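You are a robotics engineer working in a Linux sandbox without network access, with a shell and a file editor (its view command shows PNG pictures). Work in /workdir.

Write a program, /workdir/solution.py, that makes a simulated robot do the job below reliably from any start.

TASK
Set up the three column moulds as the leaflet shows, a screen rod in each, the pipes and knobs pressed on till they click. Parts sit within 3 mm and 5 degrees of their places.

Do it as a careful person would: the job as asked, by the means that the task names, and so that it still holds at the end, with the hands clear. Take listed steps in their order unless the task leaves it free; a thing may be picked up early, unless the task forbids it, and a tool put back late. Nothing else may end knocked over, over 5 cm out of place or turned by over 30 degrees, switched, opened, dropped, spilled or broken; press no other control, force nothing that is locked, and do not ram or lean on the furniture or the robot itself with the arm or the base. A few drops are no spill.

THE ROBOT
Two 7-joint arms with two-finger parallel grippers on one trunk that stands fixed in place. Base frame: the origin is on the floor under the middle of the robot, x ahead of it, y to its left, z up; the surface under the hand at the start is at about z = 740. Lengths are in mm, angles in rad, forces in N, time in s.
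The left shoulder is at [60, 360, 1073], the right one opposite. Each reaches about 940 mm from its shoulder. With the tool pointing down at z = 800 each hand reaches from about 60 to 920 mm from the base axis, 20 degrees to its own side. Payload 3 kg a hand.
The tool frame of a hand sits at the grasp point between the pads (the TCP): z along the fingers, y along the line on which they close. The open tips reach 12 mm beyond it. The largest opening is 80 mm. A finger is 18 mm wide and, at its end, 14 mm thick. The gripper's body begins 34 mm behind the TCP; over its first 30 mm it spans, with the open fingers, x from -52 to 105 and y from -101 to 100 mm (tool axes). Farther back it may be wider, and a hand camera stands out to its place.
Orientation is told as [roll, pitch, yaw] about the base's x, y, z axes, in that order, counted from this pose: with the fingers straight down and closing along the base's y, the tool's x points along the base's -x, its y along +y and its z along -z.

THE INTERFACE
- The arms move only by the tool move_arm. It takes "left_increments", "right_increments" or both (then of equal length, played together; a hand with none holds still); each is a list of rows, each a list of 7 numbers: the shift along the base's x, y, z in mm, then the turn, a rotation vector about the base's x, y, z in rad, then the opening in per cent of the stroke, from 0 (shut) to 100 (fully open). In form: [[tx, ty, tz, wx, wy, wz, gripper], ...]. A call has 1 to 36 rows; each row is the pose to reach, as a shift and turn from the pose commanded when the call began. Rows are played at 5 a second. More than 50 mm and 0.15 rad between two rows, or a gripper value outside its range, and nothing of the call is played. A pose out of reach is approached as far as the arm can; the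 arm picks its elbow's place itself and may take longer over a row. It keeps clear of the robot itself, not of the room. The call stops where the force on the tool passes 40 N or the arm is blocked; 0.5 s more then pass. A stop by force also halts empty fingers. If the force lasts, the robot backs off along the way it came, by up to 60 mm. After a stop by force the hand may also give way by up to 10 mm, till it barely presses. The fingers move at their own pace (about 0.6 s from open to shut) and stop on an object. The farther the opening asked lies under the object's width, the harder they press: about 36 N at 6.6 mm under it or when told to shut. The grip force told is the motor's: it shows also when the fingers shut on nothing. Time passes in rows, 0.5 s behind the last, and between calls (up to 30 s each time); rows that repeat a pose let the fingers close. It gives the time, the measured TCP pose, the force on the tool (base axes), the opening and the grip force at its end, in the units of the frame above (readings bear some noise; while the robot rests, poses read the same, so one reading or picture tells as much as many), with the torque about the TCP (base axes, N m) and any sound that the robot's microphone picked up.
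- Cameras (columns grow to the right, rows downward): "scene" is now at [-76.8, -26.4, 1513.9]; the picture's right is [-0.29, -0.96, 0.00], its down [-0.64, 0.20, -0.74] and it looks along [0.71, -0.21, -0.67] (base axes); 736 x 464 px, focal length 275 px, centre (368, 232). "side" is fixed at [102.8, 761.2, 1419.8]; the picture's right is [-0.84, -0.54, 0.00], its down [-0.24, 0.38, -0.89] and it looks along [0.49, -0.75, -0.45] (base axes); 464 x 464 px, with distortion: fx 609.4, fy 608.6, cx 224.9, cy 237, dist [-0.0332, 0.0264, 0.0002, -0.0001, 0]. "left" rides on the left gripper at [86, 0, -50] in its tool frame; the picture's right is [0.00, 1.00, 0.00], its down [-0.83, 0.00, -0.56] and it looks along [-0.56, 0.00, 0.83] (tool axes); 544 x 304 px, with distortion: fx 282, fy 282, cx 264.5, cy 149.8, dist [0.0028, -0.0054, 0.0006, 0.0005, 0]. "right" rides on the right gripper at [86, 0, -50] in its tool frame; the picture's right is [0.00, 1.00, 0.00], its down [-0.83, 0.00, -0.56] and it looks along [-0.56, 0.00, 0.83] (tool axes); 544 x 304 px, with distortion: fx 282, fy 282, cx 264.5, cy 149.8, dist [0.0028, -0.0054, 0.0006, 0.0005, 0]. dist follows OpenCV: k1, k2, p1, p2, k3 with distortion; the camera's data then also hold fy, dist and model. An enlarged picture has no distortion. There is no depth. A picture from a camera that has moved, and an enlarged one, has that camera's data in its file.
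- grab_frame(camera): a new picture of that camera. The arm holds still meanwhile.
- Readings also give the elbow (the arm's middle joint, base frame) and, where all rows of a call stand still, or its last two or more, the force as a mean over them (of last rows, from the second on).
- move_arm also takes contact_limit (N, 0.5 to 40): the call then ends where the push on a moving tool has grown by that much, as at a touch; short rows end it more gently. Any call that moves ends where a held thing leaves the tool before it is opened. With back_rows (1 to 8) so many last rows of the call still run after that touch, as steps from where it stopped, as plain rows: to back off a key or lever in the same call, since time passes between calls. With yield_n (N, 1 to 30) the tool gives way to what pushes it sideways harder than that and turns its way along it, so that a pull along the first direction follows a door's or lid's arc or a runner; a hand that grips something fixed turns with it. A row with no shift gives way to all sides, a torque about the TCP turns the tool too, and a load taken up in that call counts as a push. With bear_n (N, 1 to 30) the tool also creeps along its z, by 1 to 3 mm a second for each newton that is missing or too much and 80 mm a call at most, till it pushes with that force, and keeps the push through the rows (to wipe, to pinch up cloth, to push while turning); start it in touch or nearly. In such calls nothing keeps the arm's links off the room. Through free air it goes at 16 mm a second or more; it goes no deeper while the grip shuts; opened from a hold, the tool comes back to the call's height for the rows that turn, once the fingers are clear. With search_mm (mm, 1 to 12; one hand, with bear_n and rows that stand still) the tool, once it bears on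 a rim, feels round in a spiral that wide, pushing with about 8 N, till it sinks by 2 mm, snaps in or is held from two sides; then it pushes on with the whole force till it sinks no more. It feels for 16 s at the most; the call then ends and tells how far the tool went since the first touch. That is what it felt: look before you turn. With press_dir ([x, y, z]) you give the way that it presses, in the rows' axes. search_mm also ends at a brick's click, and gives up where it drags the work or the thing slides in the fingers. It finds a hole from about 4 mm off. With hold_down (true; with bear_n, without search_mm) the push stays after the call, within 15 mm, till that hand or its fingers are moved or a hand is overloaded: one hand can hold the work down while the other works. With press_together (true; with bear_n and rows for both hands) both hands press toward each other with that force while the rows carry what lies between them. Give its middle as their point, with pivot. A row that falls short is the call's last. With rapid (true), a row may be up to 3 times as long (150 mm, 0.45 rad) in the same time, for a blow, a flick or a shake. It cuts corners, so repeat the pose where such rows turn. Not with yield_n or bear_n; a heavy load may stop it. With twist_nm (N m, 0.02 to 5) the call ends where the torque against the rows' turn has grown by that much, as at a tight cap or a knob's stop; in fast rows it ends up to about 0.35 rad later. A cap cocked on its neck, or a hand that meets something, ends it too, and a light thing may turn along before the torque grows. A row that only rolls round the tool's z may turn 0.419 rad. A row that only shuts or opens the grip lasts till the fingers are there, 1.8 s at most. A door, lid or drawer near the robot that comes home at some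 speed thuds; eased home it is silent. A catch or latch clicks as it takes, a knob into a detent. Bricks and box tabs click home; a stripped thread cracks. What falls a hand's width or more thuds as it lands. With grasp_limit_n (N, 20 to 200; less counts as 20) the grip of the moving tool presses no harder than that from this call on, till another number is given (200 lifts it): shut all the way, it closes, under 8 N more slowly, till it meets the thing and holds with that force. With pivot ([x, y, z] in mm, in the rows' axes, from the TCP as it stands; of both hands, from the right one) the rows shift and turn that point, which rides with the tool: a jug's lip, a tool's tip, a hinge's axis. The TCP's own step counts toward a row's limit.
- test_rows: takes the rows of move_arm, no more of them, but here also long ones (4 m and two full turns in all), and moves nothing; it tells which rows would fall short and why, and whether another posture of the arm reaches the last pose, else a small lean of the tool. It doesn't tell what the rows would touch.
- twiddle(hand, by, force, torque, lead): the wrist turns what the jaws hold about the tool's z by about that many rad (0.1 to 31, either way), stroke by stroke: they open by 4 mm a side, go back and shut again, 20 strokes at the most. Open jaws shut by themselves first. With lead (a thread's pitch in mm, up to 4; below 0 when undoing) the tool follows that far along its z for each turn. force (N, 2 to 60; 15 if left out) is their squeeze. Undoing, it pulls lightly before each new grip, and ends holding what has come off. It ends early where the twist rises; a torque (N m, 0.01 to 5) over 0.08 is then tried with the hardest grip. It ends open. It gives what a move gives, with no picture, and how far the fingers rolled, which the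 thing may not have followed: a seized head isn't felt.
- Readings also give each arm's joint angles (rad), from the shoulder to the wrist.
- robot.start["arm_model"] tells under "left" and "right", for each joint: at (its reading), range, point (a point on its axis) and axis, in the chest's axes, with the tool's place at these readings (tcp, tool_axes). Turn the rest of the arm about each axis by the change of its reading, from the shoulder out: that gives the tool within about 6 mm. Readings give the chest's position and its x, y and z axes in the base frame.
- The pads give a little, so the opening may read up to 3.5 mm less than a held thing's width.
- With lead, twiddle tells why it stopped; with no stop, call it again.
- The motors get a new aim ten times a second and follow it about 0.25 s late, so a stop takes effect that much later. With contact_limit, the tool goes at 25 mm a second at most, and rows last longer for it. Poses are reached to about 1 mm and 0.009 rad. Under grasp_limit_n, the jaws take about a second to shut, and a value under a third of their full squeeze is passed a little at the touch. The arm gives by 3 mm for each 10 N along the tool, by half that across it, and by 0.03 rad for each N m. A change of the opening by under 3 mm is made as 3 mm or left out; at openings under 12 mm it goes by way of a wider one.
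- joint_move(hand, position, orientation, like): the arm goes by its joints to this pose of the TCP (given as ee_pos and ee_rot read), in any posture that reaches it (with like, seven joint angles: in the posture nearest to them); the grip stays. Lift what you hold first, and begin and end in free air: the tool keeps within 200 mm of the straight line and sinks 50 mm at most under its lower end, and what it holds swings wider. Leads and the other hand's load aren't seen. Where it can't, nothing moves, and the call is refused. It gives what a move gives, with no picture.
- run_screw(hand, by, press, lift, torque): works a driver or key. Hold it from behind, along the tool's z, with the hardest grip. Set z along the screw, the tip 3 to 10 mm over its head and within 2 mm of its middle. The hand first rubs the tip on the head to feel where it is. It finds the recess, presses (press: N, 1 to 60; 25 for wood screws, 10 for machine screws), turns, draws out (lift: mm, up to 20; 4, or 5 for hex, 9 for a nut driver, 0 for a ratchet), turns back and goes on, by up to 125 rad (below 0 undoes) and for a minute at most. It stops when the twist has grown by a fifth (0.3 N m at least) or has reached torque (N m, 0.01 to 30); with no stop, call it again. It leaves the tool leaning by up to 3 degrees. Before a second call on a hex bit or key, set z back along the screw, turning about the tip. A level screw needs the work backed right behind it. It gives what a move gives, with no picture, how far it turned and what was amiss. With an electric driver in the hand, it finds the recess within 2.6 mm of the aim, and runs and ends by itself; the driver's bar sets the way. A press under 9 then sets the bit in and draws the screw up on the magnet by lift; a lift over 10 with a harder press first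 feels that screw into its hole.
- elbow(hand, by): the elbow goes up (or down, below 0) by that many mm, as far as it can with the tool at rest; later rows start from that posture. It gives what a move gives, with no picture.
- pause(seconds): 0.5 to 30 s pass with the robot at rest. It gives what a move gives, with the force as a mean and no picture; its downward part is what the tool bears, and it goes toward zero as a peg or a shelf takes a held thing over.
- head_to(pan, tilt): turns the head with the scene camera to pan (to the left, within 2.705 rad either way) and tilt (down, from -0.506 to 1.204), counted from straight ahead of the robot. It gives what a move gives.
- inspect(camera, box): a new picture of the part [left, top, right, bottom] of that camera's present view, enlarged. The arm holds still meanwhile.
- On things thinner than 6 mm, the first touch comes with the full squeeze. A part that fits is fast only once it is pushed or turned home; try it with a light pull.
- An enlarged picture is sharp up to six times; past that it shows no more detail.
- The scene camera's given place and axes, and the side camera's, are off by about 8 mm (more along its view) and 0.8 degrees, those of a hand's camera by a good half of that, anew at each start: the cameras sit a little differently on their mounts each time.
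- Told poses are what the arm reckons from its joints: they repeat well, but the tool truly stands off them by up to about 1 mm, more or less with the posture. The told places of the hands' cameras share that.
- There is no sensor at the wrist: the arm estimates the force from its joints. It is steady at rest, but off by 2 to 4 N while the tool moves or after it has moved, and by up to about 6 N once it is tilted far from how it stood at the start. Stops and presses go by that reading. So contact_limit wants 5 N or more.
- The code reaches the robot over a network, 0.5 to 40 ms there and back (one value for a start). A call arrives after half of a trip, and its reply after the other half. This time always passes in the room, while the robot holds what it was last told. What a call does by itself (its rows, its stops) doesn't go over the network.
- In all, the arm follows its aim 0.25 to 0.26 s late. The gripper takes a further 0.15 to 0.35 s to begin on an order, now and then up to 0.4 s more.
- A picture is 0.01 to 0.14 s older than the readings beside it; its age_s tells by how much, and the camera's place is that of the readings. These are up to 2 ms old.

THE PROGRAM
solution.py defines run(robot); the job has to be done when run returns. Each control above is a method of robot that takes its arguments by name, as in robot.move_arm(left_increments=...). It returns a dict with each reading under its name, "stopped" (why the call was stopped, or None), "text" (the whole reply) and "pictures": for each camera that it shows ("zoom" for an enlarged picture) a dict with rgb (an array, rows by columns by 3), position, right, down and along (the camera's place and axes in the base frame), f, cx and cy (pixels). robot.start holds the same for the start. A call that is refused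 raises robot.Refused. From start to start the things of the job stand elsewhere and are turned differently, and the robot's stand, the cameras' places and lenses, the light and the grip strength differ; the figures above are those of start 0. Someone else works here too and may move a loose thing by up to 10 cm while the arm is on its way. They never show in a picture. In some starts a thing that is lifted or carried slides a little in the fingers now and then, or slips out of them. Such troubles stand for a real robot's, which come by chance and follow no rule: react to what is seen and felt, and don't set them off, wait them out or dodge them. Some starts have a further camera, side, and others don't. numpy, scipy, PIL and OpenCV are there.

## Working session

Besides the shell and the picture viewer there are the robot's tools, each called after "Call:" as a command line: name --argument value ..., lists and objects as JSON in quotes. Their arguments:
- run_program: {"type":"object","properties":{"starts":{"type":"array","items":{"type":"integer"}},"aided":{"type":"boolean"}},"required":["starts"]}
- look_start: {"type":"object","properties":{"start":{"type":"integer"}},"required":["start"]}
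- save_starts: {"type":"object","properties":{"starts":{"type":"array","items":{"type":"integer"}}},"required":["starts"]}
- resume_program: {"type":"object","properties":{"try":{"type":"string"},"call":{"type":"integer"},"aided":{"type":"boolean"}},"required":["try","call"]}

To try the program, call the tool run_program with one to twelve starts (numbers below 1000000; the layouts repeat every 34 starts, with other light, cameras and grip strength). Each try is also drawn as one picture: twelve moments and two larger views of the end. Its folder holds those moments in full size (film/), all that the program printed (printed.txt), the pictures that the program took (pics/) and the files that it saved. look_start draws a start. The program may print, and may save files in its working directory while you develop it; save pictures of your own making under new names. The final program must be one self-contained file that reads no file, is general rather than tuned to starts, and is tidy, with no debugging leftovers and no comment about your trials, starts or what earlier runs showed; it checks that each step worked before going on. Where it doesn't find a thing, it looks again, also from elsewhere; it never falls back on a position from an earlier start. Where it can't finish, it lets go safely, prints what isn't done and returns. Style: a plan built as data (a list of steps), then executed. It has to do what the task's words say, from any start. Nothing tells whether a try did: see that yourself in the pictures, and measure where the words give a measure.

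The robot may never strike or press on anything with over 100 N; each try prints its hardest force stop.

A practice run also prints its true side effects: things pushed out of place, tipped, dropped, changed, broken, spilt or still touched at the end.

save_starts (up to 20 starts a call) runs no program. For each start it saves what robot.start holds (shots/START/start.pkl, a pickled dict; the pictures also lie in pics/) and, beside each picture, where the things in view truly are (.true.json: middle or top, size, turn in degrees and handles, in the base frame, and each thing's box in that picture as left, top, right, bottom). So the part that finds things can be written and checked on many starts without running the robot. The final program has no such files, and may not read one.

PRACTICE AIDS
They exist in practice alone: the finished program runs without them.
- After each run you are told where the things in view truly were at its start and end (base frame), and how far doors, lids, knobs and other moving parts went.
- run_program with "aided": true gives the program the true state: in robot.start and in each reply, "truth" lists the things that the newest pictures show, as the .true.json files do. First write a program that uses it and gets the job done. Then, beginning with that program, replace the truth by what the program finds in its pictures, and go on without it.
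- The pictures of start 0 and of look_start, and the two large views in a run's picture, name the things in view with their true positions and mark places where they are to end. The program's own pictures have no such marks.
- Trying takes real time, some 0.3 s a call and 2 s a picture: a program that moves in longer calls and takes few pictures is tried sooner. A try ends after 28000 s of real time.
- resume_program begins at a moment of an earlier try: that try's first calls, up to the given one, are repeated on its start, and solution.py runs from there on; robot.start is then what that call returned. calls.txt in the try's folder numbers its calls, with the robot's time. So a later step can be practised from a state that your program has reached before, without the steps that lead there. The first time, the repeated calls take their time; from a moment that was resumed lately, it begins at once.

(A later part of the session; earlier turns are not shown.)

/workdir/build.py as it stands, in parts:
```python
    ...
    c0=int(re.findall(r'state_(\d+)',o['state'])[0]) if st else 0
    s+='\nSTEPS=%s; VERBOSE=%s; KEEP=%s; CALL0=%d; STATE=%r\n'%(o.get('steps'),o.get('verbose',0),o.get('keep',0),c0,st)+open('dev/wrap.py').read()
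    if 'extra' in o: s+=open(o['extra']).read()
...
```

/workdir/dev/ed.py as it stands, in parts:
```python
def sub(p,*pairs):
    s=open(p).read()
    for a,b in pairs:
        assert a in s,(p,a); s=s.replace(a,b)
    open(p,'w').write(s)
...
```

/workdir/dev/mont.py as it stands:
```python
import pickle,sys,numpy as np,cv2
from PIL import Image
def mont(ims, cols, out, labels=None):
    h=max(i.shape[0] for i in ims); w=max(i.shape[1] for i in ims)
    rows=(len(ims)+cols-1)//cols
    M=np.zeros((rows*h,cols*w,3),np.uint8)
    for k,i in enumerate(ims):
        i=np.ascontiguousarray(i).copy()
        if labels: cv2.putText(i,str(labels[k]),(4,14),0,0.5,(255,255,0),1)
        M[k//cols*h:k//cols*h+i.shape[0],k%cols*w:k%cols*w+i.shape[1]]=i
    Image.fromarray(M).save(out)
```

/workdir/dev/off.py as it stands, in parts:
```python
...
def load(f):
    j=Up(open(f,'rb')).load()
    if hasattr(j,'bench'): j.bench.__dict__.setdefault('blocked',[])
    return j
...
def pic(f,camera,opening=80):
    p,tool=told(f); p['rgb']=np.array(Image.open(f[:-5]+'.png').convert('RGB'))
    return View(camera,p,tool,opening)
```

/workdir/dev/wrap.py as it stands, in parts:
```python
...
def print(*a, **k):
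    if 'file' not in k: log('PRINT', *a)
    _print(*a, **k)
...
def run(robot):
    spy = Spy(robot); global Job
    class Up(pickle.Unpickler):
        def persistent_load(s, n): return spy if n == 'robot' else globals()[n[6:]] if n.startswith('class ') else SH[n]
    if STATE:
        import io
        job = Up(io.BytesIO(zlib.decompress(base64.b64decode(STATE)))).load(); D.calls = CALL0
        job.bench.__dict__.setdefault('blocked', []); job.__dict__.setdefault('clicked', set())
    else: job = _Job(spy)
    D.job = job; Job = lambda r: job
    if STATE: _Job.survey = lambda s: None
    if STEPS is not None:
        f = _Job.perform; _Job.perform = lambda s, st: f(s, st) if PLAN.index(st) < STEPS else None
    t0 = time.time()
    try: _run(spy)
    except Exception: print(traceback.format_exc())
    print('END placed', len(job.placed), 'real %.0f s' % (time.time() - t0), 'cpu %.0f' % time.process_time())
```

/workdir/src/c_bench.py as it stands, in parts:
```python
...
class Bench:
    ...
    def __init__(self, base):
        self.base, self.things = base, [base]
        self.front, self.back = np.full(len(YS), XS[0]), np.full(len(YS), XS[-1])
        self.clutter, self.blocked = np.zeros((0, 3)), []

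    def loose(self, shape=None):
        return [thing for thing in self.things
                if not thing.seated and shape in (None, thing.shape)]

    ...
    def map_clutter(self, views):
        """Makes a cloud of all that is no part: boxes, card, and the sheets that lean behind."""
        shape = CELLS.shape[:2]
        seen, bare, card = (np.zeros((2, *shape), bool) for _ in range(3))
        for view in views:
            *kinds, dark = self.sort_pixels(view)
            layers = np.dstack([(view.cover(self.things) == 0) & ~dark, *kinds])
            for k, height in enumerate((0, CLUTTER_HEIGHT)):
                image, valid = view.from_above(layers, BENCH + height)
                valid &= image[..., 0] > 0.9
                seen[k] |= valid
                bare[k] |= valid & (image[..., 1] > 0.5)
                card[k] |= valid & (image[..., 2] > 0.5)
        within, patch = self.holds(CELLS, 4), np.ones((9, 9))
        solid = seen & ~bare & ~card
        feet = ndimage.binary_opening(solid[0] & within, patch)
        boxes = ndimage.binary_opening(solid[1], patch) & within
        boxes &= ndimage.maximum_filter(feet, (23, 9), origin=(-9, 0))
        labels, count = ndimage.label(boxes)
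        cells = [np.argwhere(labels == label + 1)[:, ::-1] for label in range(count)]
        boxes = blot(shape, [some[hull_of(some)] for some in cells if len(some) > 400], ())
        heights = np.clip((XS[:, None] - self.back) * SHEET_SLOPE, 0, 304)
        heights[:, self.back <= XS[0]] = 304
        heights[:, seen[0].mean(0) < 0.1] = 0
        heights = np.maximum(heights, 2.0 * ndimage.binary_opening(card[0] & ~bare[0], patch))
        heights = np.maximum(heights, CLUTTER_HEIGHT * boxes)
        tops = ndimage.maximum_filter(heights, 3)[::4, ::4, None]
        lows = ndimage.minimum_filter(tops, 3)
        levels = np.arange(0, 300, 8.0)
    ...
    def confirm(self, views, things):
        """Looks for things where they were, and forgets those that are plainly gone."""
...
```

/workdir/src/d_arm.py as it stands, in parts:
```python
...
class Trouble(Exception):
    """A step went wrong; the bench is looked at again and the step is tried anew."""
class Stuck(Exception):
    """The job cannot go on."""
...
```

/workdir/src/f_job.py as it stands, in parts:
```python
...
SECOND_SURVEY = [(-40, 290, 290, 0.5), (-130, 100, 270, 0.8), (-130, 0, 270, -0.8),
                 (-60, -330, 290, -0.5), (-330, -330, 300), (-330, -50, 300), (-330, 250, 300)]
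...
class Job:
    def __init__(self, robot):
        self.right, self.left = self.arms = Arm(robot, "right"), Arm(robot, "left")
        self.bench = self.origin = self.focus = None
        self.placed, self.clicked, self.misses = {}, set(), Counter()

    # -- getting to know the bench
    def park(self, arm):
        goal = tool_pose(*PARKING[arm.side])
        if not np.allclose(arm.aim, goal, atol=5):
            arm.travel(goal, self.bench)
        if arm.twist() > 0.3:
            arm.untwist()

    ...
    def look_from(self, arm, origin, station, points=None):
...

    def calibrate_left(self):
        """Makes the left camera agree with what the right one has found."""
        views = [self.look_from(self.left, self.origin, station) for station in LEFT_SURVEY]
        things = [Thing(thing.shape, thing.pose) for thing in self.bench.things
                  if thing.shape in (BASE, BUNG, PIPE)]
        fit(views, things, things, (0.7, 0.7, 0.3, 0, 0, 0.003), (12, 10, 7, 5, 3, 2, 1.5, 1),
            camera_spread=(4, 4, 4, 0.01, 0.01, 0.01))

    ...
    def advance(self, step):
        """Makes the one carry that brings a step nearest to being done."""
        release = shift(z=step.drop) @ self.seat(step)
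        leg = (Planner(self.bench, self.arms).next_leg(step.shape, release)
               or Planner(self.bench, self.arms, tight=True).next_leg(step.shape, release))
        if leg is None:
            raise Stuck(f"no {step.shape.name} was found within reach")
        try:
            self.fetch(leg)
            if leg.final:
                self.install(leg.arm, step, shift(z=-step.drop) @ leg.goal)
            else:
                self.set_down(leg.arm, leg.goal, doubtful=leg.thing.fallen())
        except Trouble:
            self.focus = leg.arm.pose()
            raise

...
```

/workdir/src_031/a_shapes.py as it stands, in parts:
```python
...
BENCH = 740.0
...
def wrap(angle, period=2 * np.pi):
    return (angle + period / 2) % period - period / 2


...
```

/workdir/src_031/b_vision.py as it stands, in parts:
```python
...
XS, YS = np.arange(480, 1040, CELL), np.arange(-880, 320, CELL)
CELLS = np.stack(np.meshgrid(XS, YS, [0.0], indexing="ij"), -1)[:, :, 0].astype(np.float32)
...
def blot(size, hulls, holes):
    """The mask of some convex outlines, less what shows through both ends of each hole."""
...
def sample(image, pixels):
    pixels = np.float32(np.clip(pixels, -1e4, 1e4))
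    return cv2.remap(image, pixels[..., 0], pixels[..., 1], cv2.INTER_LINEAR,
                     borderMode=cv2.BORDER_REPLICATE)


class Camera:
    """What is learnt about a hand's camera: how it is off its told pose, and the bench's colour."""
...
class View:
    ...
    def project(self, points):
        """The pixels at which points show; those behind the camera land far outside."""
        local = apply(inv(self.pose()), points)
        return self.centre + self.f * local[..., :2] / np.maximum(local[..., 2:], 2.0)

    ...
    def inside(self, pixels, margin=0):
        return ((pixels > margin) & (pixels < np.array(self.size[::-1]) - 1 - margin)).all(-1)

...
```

Call:
save_starts --starts '[214,215,216,217,218,219,220,221,222,223,224,225,226,227,228,229,230,231,232,233]'

```text
shots/214: start.pkl, pics/000_scene.true.json, pics/000_right.true.json, pics/000_left.true.json, pics/000_side.true.json
shots/215: start.pkl, pics/000_scene.true.json, pics/000_right.true.json, pics/000_left.true.json, pics/000_side.true.json
shots/216: start.pkl, pics/000_scene.true.json, pics/000_right.true.json, pics/000_left.true.json, pics/000_side.true.json
shots/217: start.pkl, pics/000_scene.true.json, pics/000_right.true.json, pics/000_left.true.json, pics/000_side.true.json
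shots/218: start.pkl, pics/000_scene.true.json, pics/000_right.true.json, pics/000_left.true.json, pics/000_side.true.json
shots/219: start.pkl, pics/000_scene.true.json, pics/000_right.true.json, pics/000_left.true.json, pics/000_side.true.json
shots/220: start.pkl, pics/000_scene.true.json, pics/000_right.true.json, pics/000_left.true.json, pics/000_side.true.json
shots/221: start.pkl, pics/000_scene.true.json, pics/000_right.true.json, pics/000_left.true.json, pics/000_side.true.json
shots/222: start.pkl, pics/000_scene.true.json, pics/000_right.true.json, pics/000_left.true.json, pics/000_side.true.json
shots/223: start.pkl, pics/000_scene.true.json, pics/000_right.true.json, pics/000_left.true.json, pics/000_side.true.json
shots/224: start.pkl, pics/000_scene.true.json, pics/000_right.true.json, pics/000_left.true.json, pics/000_side.true.json
shots/225: start.pkl, pics/000_scene.true.json, pics/000_right.true.json, pics/000_left.true.json, pics/000_side.true.json
shots/226: start.pkl, pics/000_scene.true.json, pics/000_right.true.json, pics/000_left.true.json, pics/000_side.true.json
shots/227: start.pkl, pics/000_scene.true.json, pics/000_right.true.json, pics/000_left.true.json, pics/000_side.true.json
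shots/228: start.pkl, pics/000_scene.true.json, pics/000_right.true.json, pics/000_left.true.json, pics/000_side.true.json
shots/229: start.pkl, pics/000_scene.true.json, pics/000_right.true.json, pics/000_left.true.json, pics/000_side.true.json
shots/230: start.pkl, pics/000_scene.true.json, pics/000_right.true.json, pics/000_left.true.json, pics/000_side.true.json
shots/231: start.pkl, pics/000_scene.true.json, pics/000_right.true.json, pics/000_left.true.json, pics/000_side.true.json
shots/232: start.pkl, pics/000_scene.true.json, pics/000_right.true.json, pics/000_left.true.json, pics/000_side.true.json
shots/233: start.pkl, pics/000_scene.true.json, pics/000_right.true.json, pics/000_left.true.json, pics/000_side.true.json
```

```bash
cd /workdir && cat > dev/t36.py <<'E'
exec(open('dev/off.py').read())
import os
R=[]
for d in sorted(glob.glob('shots/*/'),key=lambda d:int(d.split('/')[1]))+['runs/033_start28/','runs/027_start43/']:
    row=[]
    for c in ('right','left'):
        v=pic(d+'pics/000_%s.json'%c,Camera()); b=v.camera.bench
        px=v.project(CELLS[40:180:3,::3]+(0,0,BENCH)); px=px[v.inside(px,3)]
        col=sample(cv2.blur(v.rgb,(5,5)),px[None])[0]; ok=norm(np.log((col+6)/(b+6)),axis=1)<0.15
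        noise=np.median(abs(sample(v.rgb,np.round(px)[None])[0]-sample(cv2.blur(v.rgb,(3,3)),np.round(px)[None])[0])[ok]) if ok.any() else 0
        g=cv2.cvtColor(v.rgb,cv2.COLOR_RGB2GRAY); sharp=np.percentile(abs(cv2.Laplacian(g,cv2.CV_32F)),99.5)/np.percentile(abs(cv2.Sobel(g,cv2.CV_32F,1,0)),99.5)
        row+=[b.mean(),np.log(b[0]/b[2]),np.log(b[0]*b[2]/b[1]**2),noise/b.mean()*100,sharp]
    s=pickle.load(open(d+'start.pkl','rb')) if d[0]=='s' else None
    R.append((d.strip('/').split('/')[1].split('start')[-1],row+[abs(s['right_joint angles'][2]) if s else 0,abs(s['left_joint angles'][2]) if s else 0]))
M=np.array([r for _,r in R]); print(len(M))
for k,n in enumerate(['R bright','R warm','R magenta','R noise','R sharp','L bright','L warm','L magenta','L noise','L sharp','Rq3','Lq3']):
    o=np.argsort(M[:,k]); print(n,'low',' '.join('%s:%.2f'%(R[i][0],M[i,k]) for i in o[:4]),'| med %.2f |'%np.median(M[:,k]),'high',' '.join('%s:%.2f'%(R[i][0],M[i,k]) for i in o[::-1][:5]))
E
python dev/t36.py
```

```text
142
R bright low 136:58.57 139:74.25 227:78.23 193:81.33 | med 114.69 | high 15:211.11 28:198.74 103:159.07 191:152.89 199:149.51
R warm low 110:-0.38 181:-0.38 208:-0.36 112:-0.35 | med -0.16 | high 43:0.06 194:-0.02 1:-0.02 122:-0.03 178:-0.03
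R magenta low 227:-0.14 151:-0.13 208:-0.12 144:-0.12 | med -0.06 | high 229:0.01 148:0.01 190:0.00 189:-0.01 14:-0.01
R noise low 140:0.24 199:0.30 15:0.32 184:0.32 | med 0.56 | high 232:1.33 198:1.29 139:1.20 4:1.17 221:1.14
R sharp low 149:0.12 222:0.12 120:0.12 119:0.13 | med 0.20 | high 165:0.34 129:0.33 111:0.33 211:0.32 153:0.32
L bright low 173:71.44 139:72.54 219:79.17 188:79.54 | med 109.27 | high 147:176.67 206:163.85 108:155.65 172:152.43 186:151.53
L warm low 171:-0.33 163:-0.32 114:-0.31 112:-0.31 | med -0.15 | high 16:0.11 126:0.02 122:-0.01 127:-0.02 0:-0.02
L magenta low 213:-0.13 16:-0.12 154:-0.12 11:-0.12 | med -0.06 | high 189:0.05 148:0.03 231:0.02 212:0.01 137:0.01
L noise low 108:0.29 194:0.29 122:0.31 191:0.31 | med 0.63 | high 176:1.49 188:1.40 6:1.34 102:1.31 209:1.26
L sharp low 185:0.12 217:0.12 181:0.13 216:0.13 | med 0.21 | high 212:0.45 175:0.42 109:0.40 152:0.39 102:0.37
Rq3 low 105:0.00 128:0.00 173:0.00 158:0.00 | med 0.01 | high 114:0.12 12:0.11 116:0.09 164:0.09 121:0.09
Lq3 low 43:0.00 28:0.00 216:0.04 16:0.05 | med 0.10 | high 191:0.17 206:0.17 8:0.17 199:0.17 107:0.17
```

```bash
cd /workdir && python - <<'E'
import sys; sys.path.insert(0,'dev')
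from ed import *
sub('src/c_bench.py',
("""        self.clutter, self.blocked = np.zeros((0, 3)), []
""","""        self.clutter, self.blocked = np.zeros((0, 3)), []
        self.sightings = np.zeros((3, 2, len(XS), len(YS)), bool)
"""),
("""        shape = CELLS.shape[:2]
        seen, bare, card = (np.zeros((2, *shape), bool) for _ in range(3))
""","""        seen, bare, card = self.sightings
"""),
("        boxes = blot(shape, [some","        boxes = blot(boxes.shape, [some"))
sub('src/f_job.py',
("""        self.placed, self.clicked, self.misses = {}, set(), Counter()
""","""        self.placed, self.clicked, self.rechecked, self.misses = {}, set(), set(), Counter()
"""),
("""    def calibrate_left(self):""",'''    def recheck(self):
        """Looks over the bench from other sides, in case something was mistaken before."""
        self.park(self.left)
        views = []
        for station in SECOND_SURVEY:
            with suppress(Trouble):
                views.append(self.look_from(self.right, self.origin, station))
        self.bench.confirm(views, self.bench.loose())
        self.bench.map_clutter(views)
        self.bench.blocked.clear()

    def calibrate_left(self):'''),
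("""        if leg is None:
            raise Stuck(f"no {step.shape.name} was found within reach")
""","""        if leg is None:
            reason = f"no {step.shape.name} was found within reach"
            if step in self.rechecked:
                raise Stuck(reason)
            self.rechecked.add(step)
            self.recheck()
            raise Trouble(reason)
"""))
sub('dev/wrap.py',("job.__dict__.setdefault('clicked', set())","job.__dict__.setdefault('clicked', set()); job.__dict__.setdefault('rechecked', set())"))
E
awk 'length>100' src/*.py; cp -r src src_035; python build.py dev
```

```text
1975 lines
```

Call:
run_program --starts '[26,27,28,136,139,110,227,229,232]' --aided true

```text
start 26: the program ran to its end; ended at 553 s after 366 calls; force stops 0; side effects: none; picture: runs/041_start26/film.png
truly, at the start (base frame, mm): foot bung middle [606.0, 1.0, 757.0], turned -111.0 degrees; flower screen rod middle [671.0, -515.0, 811.0], turned -87.0 degrees; guide lid middle [643.0, -654.0, 750.0], turned -105.0 degrees; foot bung middle [748.0, 7.0, 757.0], turned -81.0 degrees; flower screen rod middle [751.0, -527.0, 811.0], turned -104.0 degrees; guide lid middle [734.0, -628.0, 750.0], turned -55.0 degrees; foot bung middle [869.0, -22.0, 757.0], turned -82.0 degrees; flower screen rod middle [818.0, -523.0, 811.0], turned -93.0 degrees; guide lid middle [830.0, -649.0, 750.0], turned -101.0 degrees; pipe yoke middle [712.0, -319.0, 745.0], turned -77.0 degrees; mould pipe middle [649.0, -79.0, 795.0], turned 11.0 degrees; pull knob middle [598.0, -221.0, 751.0], turned 6.0 degrees; mould pipe middle [744.0, -109.0, 795.0], turned -13.0 degrees; pull knob middle [587.0, -318.0, 751.0], turned 5.0 degrees; mould pipe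 middle [859.0, -128.0, 795.0], turned -6.0 degrees; pull knob middle [616.0, -437.0, 751.0], turned -3.0 degrees
truly, at the end (base frame, mm): foot bung middle [824.0, -230.0, 765.0], turned -43.0 degrees; flower screen rod middle [824.0, -230.0, 853.0], turned -65.0 degrees; guide lid middle [824.0, -230.0, 882.0], turned -47.0 degrees; foot bung middle [824.0, -310.0, 765.0], turned 34.0 degrees; flower screen rod middle [824.0, -311.0, 853.0], turned -76.0 degrees; guide lid middle [824.0, -311.0, 882.0], turned 4.0 degrees; foot bung middle [825.0, -390.0, 765.0], turned 174.0 degrees; flower screen rod middle [824.0, -390.0, 853.0], turned -56.0 degrees; guide lid middle [825.0, -389.0, 882.0], turned -114.0 degrees; pipe yoke middle [824.0, -310.0, 835.0], turned -90.0 degrees; mould pipe middle [824.0, -310.0, 825.0], turned 44.0 degrees; pull knob middle [824.0, -311.0, 923.0], turned -6.0 degrees; mould pipe middle [824.0, -230.0, 825.0], turned 18.0 degrees; pull knob middle [824.0, -390.0, 923.0], turned 3.0 degrees; mould pipe middle [825.0, -390.0, 825.0], turned -72.0 degrees; pull knob middle [824.0, -230.0, 923.0], turned 11.0 degrees
END placed 16 real 1012 s cpu 52

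start 27: the program ran to its end; ended at 546 s after 365 calls; force stops 0; side effects: none; picture: runs/041_start27/film.png
truly, at the start (base frame, mm): foot bung middle [627.0, -13.0, 757.0], turned -102.0 degrees; flower screen rod middle [666.0, -531.0, 811.0], turned -101.0 degrees; guide lid middle [632.0, -625.0, 750.0], turned -108.0 degrees; foot bung middle [743.0, 19.0, 757.0], turned -71.0 degrees; flower screen rod middle [754.0, -556.0, 811.0], turned -103.0 degrees; guide lid middle [728.0, -640.0, 750.0], turned -67.0 degrees; foot bung middle [843.0, -2.0, 757.0], turned -91.0 degrees; flower screen rod middle [841.0, -567.0, 811.0], turned -99.0 degrees; guide lid middle [816.0, -640.0, 750.0], turned -101.0 degrees; pipe yoke middle [726.0, -339.0, 745.0], turned -74.0 degrees; mould pipe middle [644.0, -116.0, 795.0], turned -23.0 degrees; pull knob middle [740.0, -160.0, 751.0], turned -7.0 degrees; mould pipe middle [727.0, -85.0, 795.0], turned 10.0 degrees; pull knob middle [607.0, -315.0, 751.0], turned -8.0 degrees; mould pipe middle [894.0, -189.0, 795.0], turned 4.0 degrees; pull knob middle [591.0, -396.0, 751.0], turned -22.0 degrees
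truly, at the end (base frame, mm): foot bung middle [825.0, -230.0, 765.0], turned 15.0 degrees; flower screen rod middle [824.0, -229.0, 853.0], turned -70.0 degrees; guide lid middle [824.0, -230.0, 882.0], turned -47.0 degrees; foot bung middle [825.0, -311.0, 765.0], turned -148.0 degrees; flower screen rod middle [825.0, -310.0, 853.0], turned -87.0 degrees; guide lid middle [826.0, -310.0, 882.0], turned -13.0 degrees; foot bung middle [825.0, -390.0, 765.0], turned 162.0 degrees; flower screen rod middle [824.0, -390.0, 853.0], turned -84.0 degrees; guide lid middle [824.0, -390.0, 882.0], turned -113.0 degrees; pipe yoke middle [825.0, -310.0, 835.0], turned -90.0 degrees; mould pipe middle [825.0, -311.0, 825.0], turned 20.0 degrees; pull knob middle [824.0, -390.0, 923.0], turned 1.0 degrees; mould pipe middle [825.0, -390.0, 825.0], turned -45.0 degrees; pull knob middle [824.0, -229.0, 923.0], turned -15.0 degrees; mould pipe middle [825.0, -230.0, 825.0], turned 39.0 degrees; pull knob middle [825.0, -310.0, 923.0], turned -8.0 degrees
Trying again, as a part is not where it was.
Trying again, as the yoke left the fingers.
END placed 16 real 1002 s cpu 50

start 28: the program ran to its end; ended at 569 s after 371 calls; force stops 0; side effects: none; picture: runs/041_start28/film.png
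truly, at the start (base frame, mm): foot bung middle [650.0, -11.0, 757.0], turned -100.0 degrees; flower screen rod middle [608.0, -485.0, 811.0], turned -65.0 degrees; guide lid middle [737.0, -702.0, 750.0], turned -65.0 degrees; foot bung middle [739.0, -4.0, 757.0], turned -90.0 degrees; flower screen rod middle [759.0, -519.0, 811.0], turned -72.0 degrees; guide lid middle [708.0, -598.0, 750.0], turned -87.0 degrees; foot bung middle [866.0, -14.0, 757.0], turned -81.0 degrees; flower screen rod middle [850.0, -528.0, 811.0], turned -110.0 degrees; guide lid middle [836.0, -623.0, 750.0], turned -85.0 degrees; pipe yoke middle [715.0, -329.0, 745.0], turned -82.0 degrees; mould pipe middle [610.0, -182.0, 795.0], turned -23.0 degrees; pull knob middle [577.0, -243.0, 751.0], turned 1.0 degrees; mould pipe middle [718.0, -115.0, 795.0], turned -6.0 degrees; pull knob middle [621.0, -244.0, 751.0], turned -17.0 degrees; mould pipe middle [792.0, -126.0, 795.0], turned -3.0 degrees; pull knob middle [598.0, -341.0, 751.0], turned 3.0 degrees
truly, at the end (base frame, mm): foot bung middle [825.0, -230.0, 765.0], turned -41.0 degrees; flower screen rod middle [824.0, -231.0, 853.0], turned -43.0 degrees; guide lid middle [824.0, -390.0, 882.0], turned -34.0 degrees; foot bung middle [825.0, -310.0, 765.0], turned 60.0 degrees; flower screen rod middle [824.0, -311.0, 853.0], turned -80.0 degrees; guide lid middle [825.0, -231.0, 882.0], turned -35.0 degrees; foot bung middle [825.0, -390.0, 765.0], turned -89.0 degrees; flower screen rod middle [824.0, -390.0, 853.0], turned -79.0 degrees; guide lid middle [824.0, -311.0, 882.0], turned -33.0 degrees; pipe yoke middle [825.0, -310.0, 835.0], turned 90.0 degrees; mould pipe middle [825.0, -230.0, 825.0], turned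 -3.0 degrees; pull knob middle [824.0, -311.0, 923.0], turned 7.0 degrees; mould pipe middle [825.0, -310.0, 825.0], turned 24.0 degrees; pull knob middle [824.0, -390.0, 923.0], turned -31.0 degrees; mould pipe middle [825.0, -390.0, 825.0], turned -37.0 degrees; pull knob middle [824.0, -231.0, 923.0], turned 6.0 degrees
Trying again, as a part is not where it was.
END placed 16 real 1077 s cpu 47

start 136: the program ran to its end; ended at 543 s after 349 calls; force stops 0; side effects: none; picture: runs/041_start136/film.png
truly, at the start (base frame, mm): foot bung middle [619.0, 35.0, 757.0], turned -112.0 degrees; flower screen rod middle [631.0, -514.0, 811.0], turned -110.0 degrees; guide lid middle [641.0, -611.0, 750.0], turned -61.0 degrees; foot bung middle [737.0, -23.0, 757.0], turned -91.0 degrees; flower screen rod middle [727.0, -518.0, 811.0], turned -84.0 degrees; guide lid middle [754.0, -614.0, 750.0], turned -88.0 degrees; foot bung middle [885.0, 38.0, 757.0], turned -83.0 degrees; flower screen rod middle [814.0, -512.0, 811.0], turned -106.0 degrees; guide lid middle [830.0, -626.0, 750.0], turned -91.0 degrees; pipe yoke middle [692.0, -325.0, 745.0], turned -85.0 degrees; mould pipe middle [641.0, -87.0, 795.0], turned 27.0 degrees; pull knob middle [608.0, -211.0, 751.0], turned 18.0 degrees; mould pipe middle [727.0, -110.0, 795.0], turned 2.0 degrees; pull knob middle [598.0, -280.0, 751.0], turned -6.0 degrees; mould pipe middle [847.0, -107.0, 795.0], turned 19.0 degrees; pull knob middle [612.0, -373.0, 751.0], turned -5.0 degrees
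truly, at the end (base frame, mm): foot bung middle [825.0, -230.0, 765.0], turned -129.0 degrees; flower screen rod middle [824.0, -230.0, 853.0], turned -89.0 degrees; guide lid middle [825.0, -230.0, 882.0], turned -6.0 degrees; foot bung middle [825.0, -310.0, 765.0], turned -88.0 degrees; flower screen rod middle [825.0, -309.0, 853.0], turned -62.0 degrees; guide lid middle [826.0, -310.0, 882.0], turned -32.0 degrees; foot bung middle [825.0, -389.0, 765.0], turned -140.0 degrees; flower screen rod middle [825.0, -389.0, 853.0], turned -62.0 degrees; guide lid middle [826.0, -389.0, 882.0], turned -110.0 degrees; pipe yoke middle [825.0, -309.0, 835.0], turned -90.0 degrees; mould pipe middle [825.0, -310.0, 825.0], turned 60.0 degrees; pull knob middle [825.0, -309.0, 923.0], turned -19.0 degrees; mould pipe middle [825.0, -230.0, 825.0], turned 29.0 degrees; pull knob middle [825.0, -389.0, 923.0], turned -16.0 degrees; mould pipe middle [825.0, -389.0, 825.0], turned 33.0 degrees; pull knob middle [824.0, -230.0, 923.0], turned 3.0 degrees
END placed 16 real 1032 s cpu 50

start 139: the program ran to its end; ended at 636 s after 426 calls; force stops 0; side effects: none; picture: runs/041_start139/film.png
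truly, at the start (base frame, mm): foot bung middle [621.0, 18.0, 757.0], turned -122.0 degrees; flower screen rod middle [639.0, -537.0, 811.0], turned -75.0 degrees; guide lid middle [637.0, -656.0, 750.0], turned -93.0 degrees; foot bung middle [731.0, -13.0, 757.0], turned -92.0 degrees; flower screen rod middle [635.0, -460.0, 811.0], turned -82.0 degrees; guide lid middle [726.0, -616.0, 750.0], turned -77.0 degrees; foot bung middle [859.0, -7.0, 757.0], turned -108.0 degrees; flower screen rod middle [807.0, -536.0, 811.0], turned -116.0 degrees; guide lid middle [825.0, -623.0, 750.0], turned -81.0 degrees; pipe yoke middle [736.0, -308.0, 745.0], turned -89.0 degrees; mould pipe middle [627.0, -83.0, 795.0], turned -9.0 degrees; pull knob middle [670.0, -193.0, 751.0], turned -5.0 degrees; mould pipe middle [737.0, -108.0, 795.0], turned 27.0 degrees; pull knob middle [591.0, -214.0, 751.0], turned -3.0 degrees; mould pipe middle [840.0, -121.0, 795.0], turned 5.0 degrees; pull knob middle [639.0, -369.0, 751.0], turned -23.0 degrees
truly, at the end (base frame, mm): foot bung middle [825.0, -230.0, 765.0], turned -138.0 degrees; flower screen rod middle [824.0, -311.0, 853.0], turned -23.0 degrees; guide lid middle [824.0, -390.0, 882.0], turned -101.0 degrees; foot bung middle [824.0, -311.0, 765.0], turned -124.0 degrees; flower screen rod middle [824.0, -391.0, 853.0], turned -76.0 degrees; guide lid middle [825.0, -230.0, 882.0], turned -18.0 degrees; foot bung middle [824.0, -390.0, 765.0], turned -94.0 degrees; flower screen rod middle [824.0, -231.0, 853.0], turned -133.0 degrees; guide lid middle [825.0, -311.0, 882.0], turned -29.0 degrees; pipe yoke middle [825.0, -311.0, 835.0], turned -90.0 degrees; mould pipe middle [825.0, -230.0, 825.0], turned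 15.0 degrees; pull knob middle [824.0, -311.0, 923.0], turned -19.0 degrees; mould pipe middle [824.0, -311.0, 825.0], turned 96.0 degrees; pull knob middle [824.0, -391.0, 923.0], turned -16.0 degrees; mould pipe middle [824.0, -390.0, 825.0], turned 11.0 degrees; pull knob middle [824.0, -231.0, 923.0], turned -14.0 degrees
Trying again, as the bung would not go in.
Trying again, as the pipe left the fingers.
END placed 16 real 1134 s cpu 55

start 110: the program ran to its end; ended at 519 s after 352 calls; force stops 0; side effects: none; picture: runs/041_start110/film.png
truly, at the start (base frame, mm): foot bung middle [631.0, -1.0, 757.0], turned -88.0 degrees; flower screen rod middle [607.0, -445.0, 811.0], turned -92.0 degrees; guide lid middle [629.0, -612.0, 750.0], turned -107.0 degrees; foot bung middle [712.0, 24.0, 757.0], turned -103.0 degrees; flower screen rod middle [697.0, -518.0, 811.0], turned -108.0 degrees; guide lid middle [735.0, -628.0, 750.0], turned -114.0 degrees; foot bung middle [825.0, -9.0, 757.0], turned -65.0 degrees; flower screen rod middle [786.0, -487.0, 811.0], turned -60.0 degrees; guide lid middle [821.0, -585.0, 750.0], turned -89.0 degrees; pipe yoke middle [695.0, -316.0, 745.0], turned -95.0 degrees; mould pipe middle [654.0, -118.0, 795.0], turned -6.0 degrees; pull knob middle [600.0, -179.0, 751.0], turned 27.0 degrees; mould pipe middle [735.0, -88.0, 795.0], turned -37.0 degrees; pull knob middle [608.0, -308.0, 751.0], turned 14.0 degrees; mould pipe middle [840.0, -118.0, 795.0], turned -13.0 degrees; pull knob middle [616.0, -357.0, 751.0], turned 19.0 degrees
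truly, at the end (base frame, mm): foot bung middle [825.0, -230.0, 765.0], turned 28.0 degrees; flower screen rod middle [824.0, -230.0, 853.0], turned -76.0 degrees; guide lid middle [824.0, -231.0, 882.0], turned -52.0 degrees; foot bung middle [825.0, -310.0, 765.0], turned -134.0 degrees; flower screen rod middle [824.0, -310.0, 853.0], turned -85.0 degrees; guide lid middle [825.0, -310.0, 882.0], turned -61.0 degrees; foot bung middle [825.0, -389.0, 765.0], turned -96.0 degrees; flower screen rod middle [824.0, -389.0, 853.0], turned -90.0 degrees; guide lid middle [825.0, -389.0, 882.0], turned -119.0 degrees; pipe yoke middle [825.0, -310.0, 835.0], turned -90.0 degrees; mould pipe middle [825.0, -310.0, 825.0], turned 32.0 degrees; pull knob middle [824.0, -230.0, 923.0], turned 21.0 degrees; mould pipe middle [825.0, -230.0, 825.0], turned -4.0 degrees; pull knob middle [824.0, -389.0, 923.0], turned 7.0 degrees; mould pipe middle [825.0, -389.0, 825.0], turned 38.0 degrees; pull knob middle [824.0, -310.0, 923.0], turned 82.0 degrees
END placed 16 real 942 s cpu 40

start 227: the program ran to its end; ended at 565 s after 366 calls; force stops 0; side effects: none; picture: runs/041_start227/film.png
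truly, at the start (base frame, mm): foot bung middle [602.0, 13.0, 757.0], turned -89.0 degrees; flower screen rod middle [611.0, -505.0, 811.0], turned -97.0 degrees; guide lid middle [642.0, -651.0, 750.0], turned -124.0 degrees; foot bung middle [720.0, -18.0, 757.0], turned -90.0 degrees; flower screen rod middle [694.0, -524.0, 811.0], turned -73.0 degrees; guide lid middle [758.0, -649.0, 750.0], turned -91.0 degrees; foot bung middle [856.0, 30.0, 757.0], turned -112.0 degrees; flower screen rod middle [771.0, -561.0, 811.0], turned -74.0 degrees; guide lid middle [854.0, -636.0, 750.0], turned -76.0 degrees; pipe yoke middle [746.0, -339.0, 745.0], turned -91.0 degrees; mould pipe middle [642.0, -86.0, 795.0], turned 6.0 degrees; pull knob middle [630.0, -262.0, 751.0], turned 25.0 degrees; mould pipe middle [720.0, -105.0, 795.0], turned -5.0 degrees; pull knob middle [680.0, -382.0, 751.0], turned 30.0 degrees; mould pipe middle [864.0, -78.0, 795.0], turned 19.0 degrees; pull knob middle [656.0, -314.0, 751.0], turned 12.0 degrees
truly, at the end (base frame, mm): foot bung middle [825.0, -231.0, 765.0], turned -8.0 degrees; flower screen rod middle [824.0, -231.0, 853.0], turned -74.0 degrees; guide lid middle [825.0, -231.0, 882.0], turned -65.0 degrees; foot bung middle [825.0, -311.0, 765.0], turned 76.0 degrees; flower screen rod middle [824.0, -311.0, 853.0], turned -59.0 degrees; guide lid middle [825.0, -311.0, 882.0], turned -32.0 degrees; foot bung middle [826.0, -390.0, 765.0], turned -135.0 degrees; flower screen rod middle [825.0, -389.0, 853.0], turned -59.0 degrees; guide lid middle [826.0, -389.0, 882.0], turned -97.0 degrees; pipe yoke middle [825.0, -310.0, 835.0], turned -90.0 degrees; mould pipe middle [825.0, -311.0, 825.0], turned 32.0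 degrees; pull knob middle [825.0, -389.0, 923.0], turned 15.0 degrees; mould pipe middle [825.0, -231.0, 825.0], turned 27.0 degrees; pull knob middle [824.0, -231.0, 923.0], turned 61.0 degrees; mould pipe middle [826.0, -390.0, 825.0], turned 48.0 degrees; pull knob middle [824.0, -311.0, 923.0], turned 53.0 degrees
END placed 16 real 1040 s cpu 55

start 229: the program ran to its end; ended at 557 s after 362 calls; force stops 0; side effects: none; picture: runs/041_start229/film.png
truly, at the start (base frame, mm): foot bung middle [605.0, -20.0, 757.0], turned -89.0 degrees; flower screen rod middle [635.0, -455.0, 811.0], turned -97.0 degrees; guide lid middle [621.0, -605.0, 750.0], turned -90.0 degrees; foot bung middle [711.0, -25.0, 757.0], turned -103.0 degrees; flower screen rod middle [765.0, -535.0, 811.0], turned -103.0 degrees; guide lid middle [732.0, -632.0, 750.0], turned -67.0 degrees; foot bung middle [801.0, 8.0, 757.0], turned -72.0 degrees; flower screen rod middle [830.0, -485.0, 811.0], turned -88.0 degrees; guide lid middle [896.0, -652.0, 750.0], turned -78.0 degrees; pipe yoke middle [723.0, -339.0, 745.0], turned -83.0 degrees; mould pipe middle [651.0, -117.0, 795.0], turned 30.0 degrees; pull knob middle [633.0, -233.0, 751.0], turned 19.0 degrees; mould pipe middle [750.0, -115.0, 795.0], turned -7.0 degrees; pull knob middle [588.0, -298.0, 751.0], turned -3.0 degrees; mould pipe middle [874.0, -119.0, 795.0], turned -20.0 degrees; pull knob middle [632.0, -296.0, 751.0], turned -21.0 degrees
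truly, at the end (base frame, mm): foot bung middle [825.0, -230.0, 765.0], turned -21.0 degrees; flower screen rod middle [825.0, -230.0, 853.0], turned -81.0 degrees; guide lid middle [824.0, -230.0, 882.0], turned -34.0 degrees; foot bung middle [824.0, -309.0, 765.0], turned 12.0 degrees; flower screen rod middle [825.0, -309.0, 853.0], turned -95.0 degrees; guide lid middle [824.0, -309.0, 882.0], turned -7.0 degrees; foot bung middle [826.0, -390.0, 765.0], turned -177.0 degrees; flower screen rod middle [826.0, -389.0, 853.0], turned -13.0 degrees; guide lid middle [826.0, -389.0, 882.0], turned -146.0 degrees; pipe yoke middle [824.0, -310.0, 835.0], turned -90.0 degrees; mould pipe middle [825.0, -230.0, 825.0], turned 60.0 degrees; pull knob middle [826.0, -389.0, 923.0], turned 6.0 degrees; mould pipe middle [824.0, -309.0, 825.0], turned 54.0 degrees; pull knob middle [825.0, -230.0, 923.0], turned 0.0 degrees; mould pipe middle [826.0, -390.0, 825.0], turned 15.0 degrees; pull knob middle [825.0, -309.0, 923.0], turned -22.0 degrees
Trying again, as a part is not where it was.
END placed 16 real 1065 s cpu 48

start 232: the program ran to its end; ended at 539 s after 360 calls; force stops 0; side effects: none; picture: runs/041_start232/film.png
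truly, at the start (base frame, mm): foot bung middle [650.0, -11.0, 757.0], turned -100.0 degrees; flower screen rod middle [608.0, -485.0, 811.0], turned -65.0 degrees; guide lid middle [737.0, -702.0, 750.0], turned -65.0 degrees; foot bung middle [739.0, -4.0, 757.0], turned -90.0 degrees; flower screen rod middle [759.0, -519.0, 811.0], turned -72.0 degrees; guide lid middle [708.0, -598.0, 750.0], turned -87.0 degrees; foot bung middle [866.0, -14.0, 757.0], turned -81.0 degrees; flower screen rod middle [850.0, -528.0, 811.0], turned -110.0 degrees; guide lid middle [836.0, -623.0, 750.0], turned -85.0 degrees; pipe yoke middle [715.0, -329.0, 745.0], turned -82.0 degrees; mould pipe middle [610.0, -182.0, 795.0], turned -23.0 degrees; pull knob middle [577.0, -243.0, 751.0], turned 1.0 degrees; mould pipe middle [718.0, -115.0, 795.0], turned -6.0 degrees; pull knob middle [621.0, -244.0, 751.0], turned -17.0 degrees; mould pipe middle [792.0, -126.0, 795.0], turned -3.0 degrees; pull knob middle [598.0, -341.0, 751.0], turned 3.0 degrees
truly, at the end (base frame, mm): foot bung middle [825.0, -229.0, 765.0], turned -145.0 degrees; flower screen rod middle [825.0, -229.0, 853.0], turned -49.0 degrees; guide lid middle [825.0, -389.0, 882.0], turned -40.0 degrees; foot bung middle [825.0, -310.0, 765.0], turned -88.0 degrees; flower screen rod middle [824.0, -310.0, 853.0], turned -80.0 degrees; guide lid middle [826.0, -229.0, 882.0], turned -36.0 degrees; foot bung middle [825.0, -389.0, 765.0], turned -92.0 degrees; flower screen rod middle [824.0, -389.0, 853.0], turned -80.0 degrees; guide lid middle [824.0, -310.0, 882.0], turned -33.0 degrees; pipe yoke middle [825.0, -309.0, 835.0], turned -90.0 degrees; mould pipe middle [825.0, -229.0, 825.0], turned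 5.0 degrees; pull knob middle [824.0, -389.0, 923.0], turned -14.0 degrees; mould pipe middle [825.0, -310.0, 825.0], turned 35.0 degrees; pull knob middle [824.0, -310.0, 923.0], turned -9.0 degrees; mould pipe middle [825.0, -389.0, 825.0], turned -43.0 degrees; pull knob middle [825.0, -229.0, 923.0], turned 12.0 degrees
END placed 16 real 1029 s cpu 39
```

```bash
cd /workdir && ls && wc -l src/*.py && ls runs | tail -30 && grep -l "UNTWIST\|SHUT IN" runs/041_*/log.txt; for d in runs/041_*; do echo == $d; cat $d/printed.txt | tail -8; done
```

```text
build.py
dev
final_032.py
lay.py
pics
runs
shots
solution.py
src
src_012
src_019
src_022
src_029
src_031
src_035
start0
  223 src/a_shapes.py
  335 src/b_vision.py
  180 src/c_bench.py
  326 src/d_arm.py
  279 src/e_plan.py
  431 src/f_job.py
 1774 total
031_start77
031_start78
031_start83
031_start84
031_start85
031_start86
031_start87
032_start20
032_start21
032_start22
032_start23
032_start24
032_start25
032_start26
032_start27
032_start28
032_start29
033_start26
033_start27
033_start28
034_start26
041_start110
041_start136
041_start139
041_start227
041_start229
041_start232
041_start26
041_start27
041_start28
runs/041_start136/log.txt
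runs/041_start227/log.txt
runs/041_start232/log.txt
runs/041_start26/log.txt
runs/041_start27/log.txt
runs/041_start28/log.txt
== runs/041_start110
END placed 16 real 942 s cpu 40
== runs/041_start136
END placed 16 real 1032 s cpu 50
== runs/041_start139
Trying again, as the bung would not go in.
Trying again, as the pipe left the fingers.
END placed 16 real 1134 s cpu 55
== runs/041_start227
END placed 16 real 1040 s cpu 55
== runs/041_start229
Trying again, as a part is not where it was.
END placed 16 real 1065 s cpu 48
== runs/041_start232
END placed 16 real 1029 s cpu 39
== runs/041_start26
END placed 16 real 1012 s cpu 52
== runs/041_start27
Trying again, as a part is not where it was.
Trying again, as the yoke left the fingers.
END placed 16 real 1002 s cpu 50
== runs/041_start28
Trying again, as a part is not where it was.
END placed 16 real 1077 s cpu 47
```

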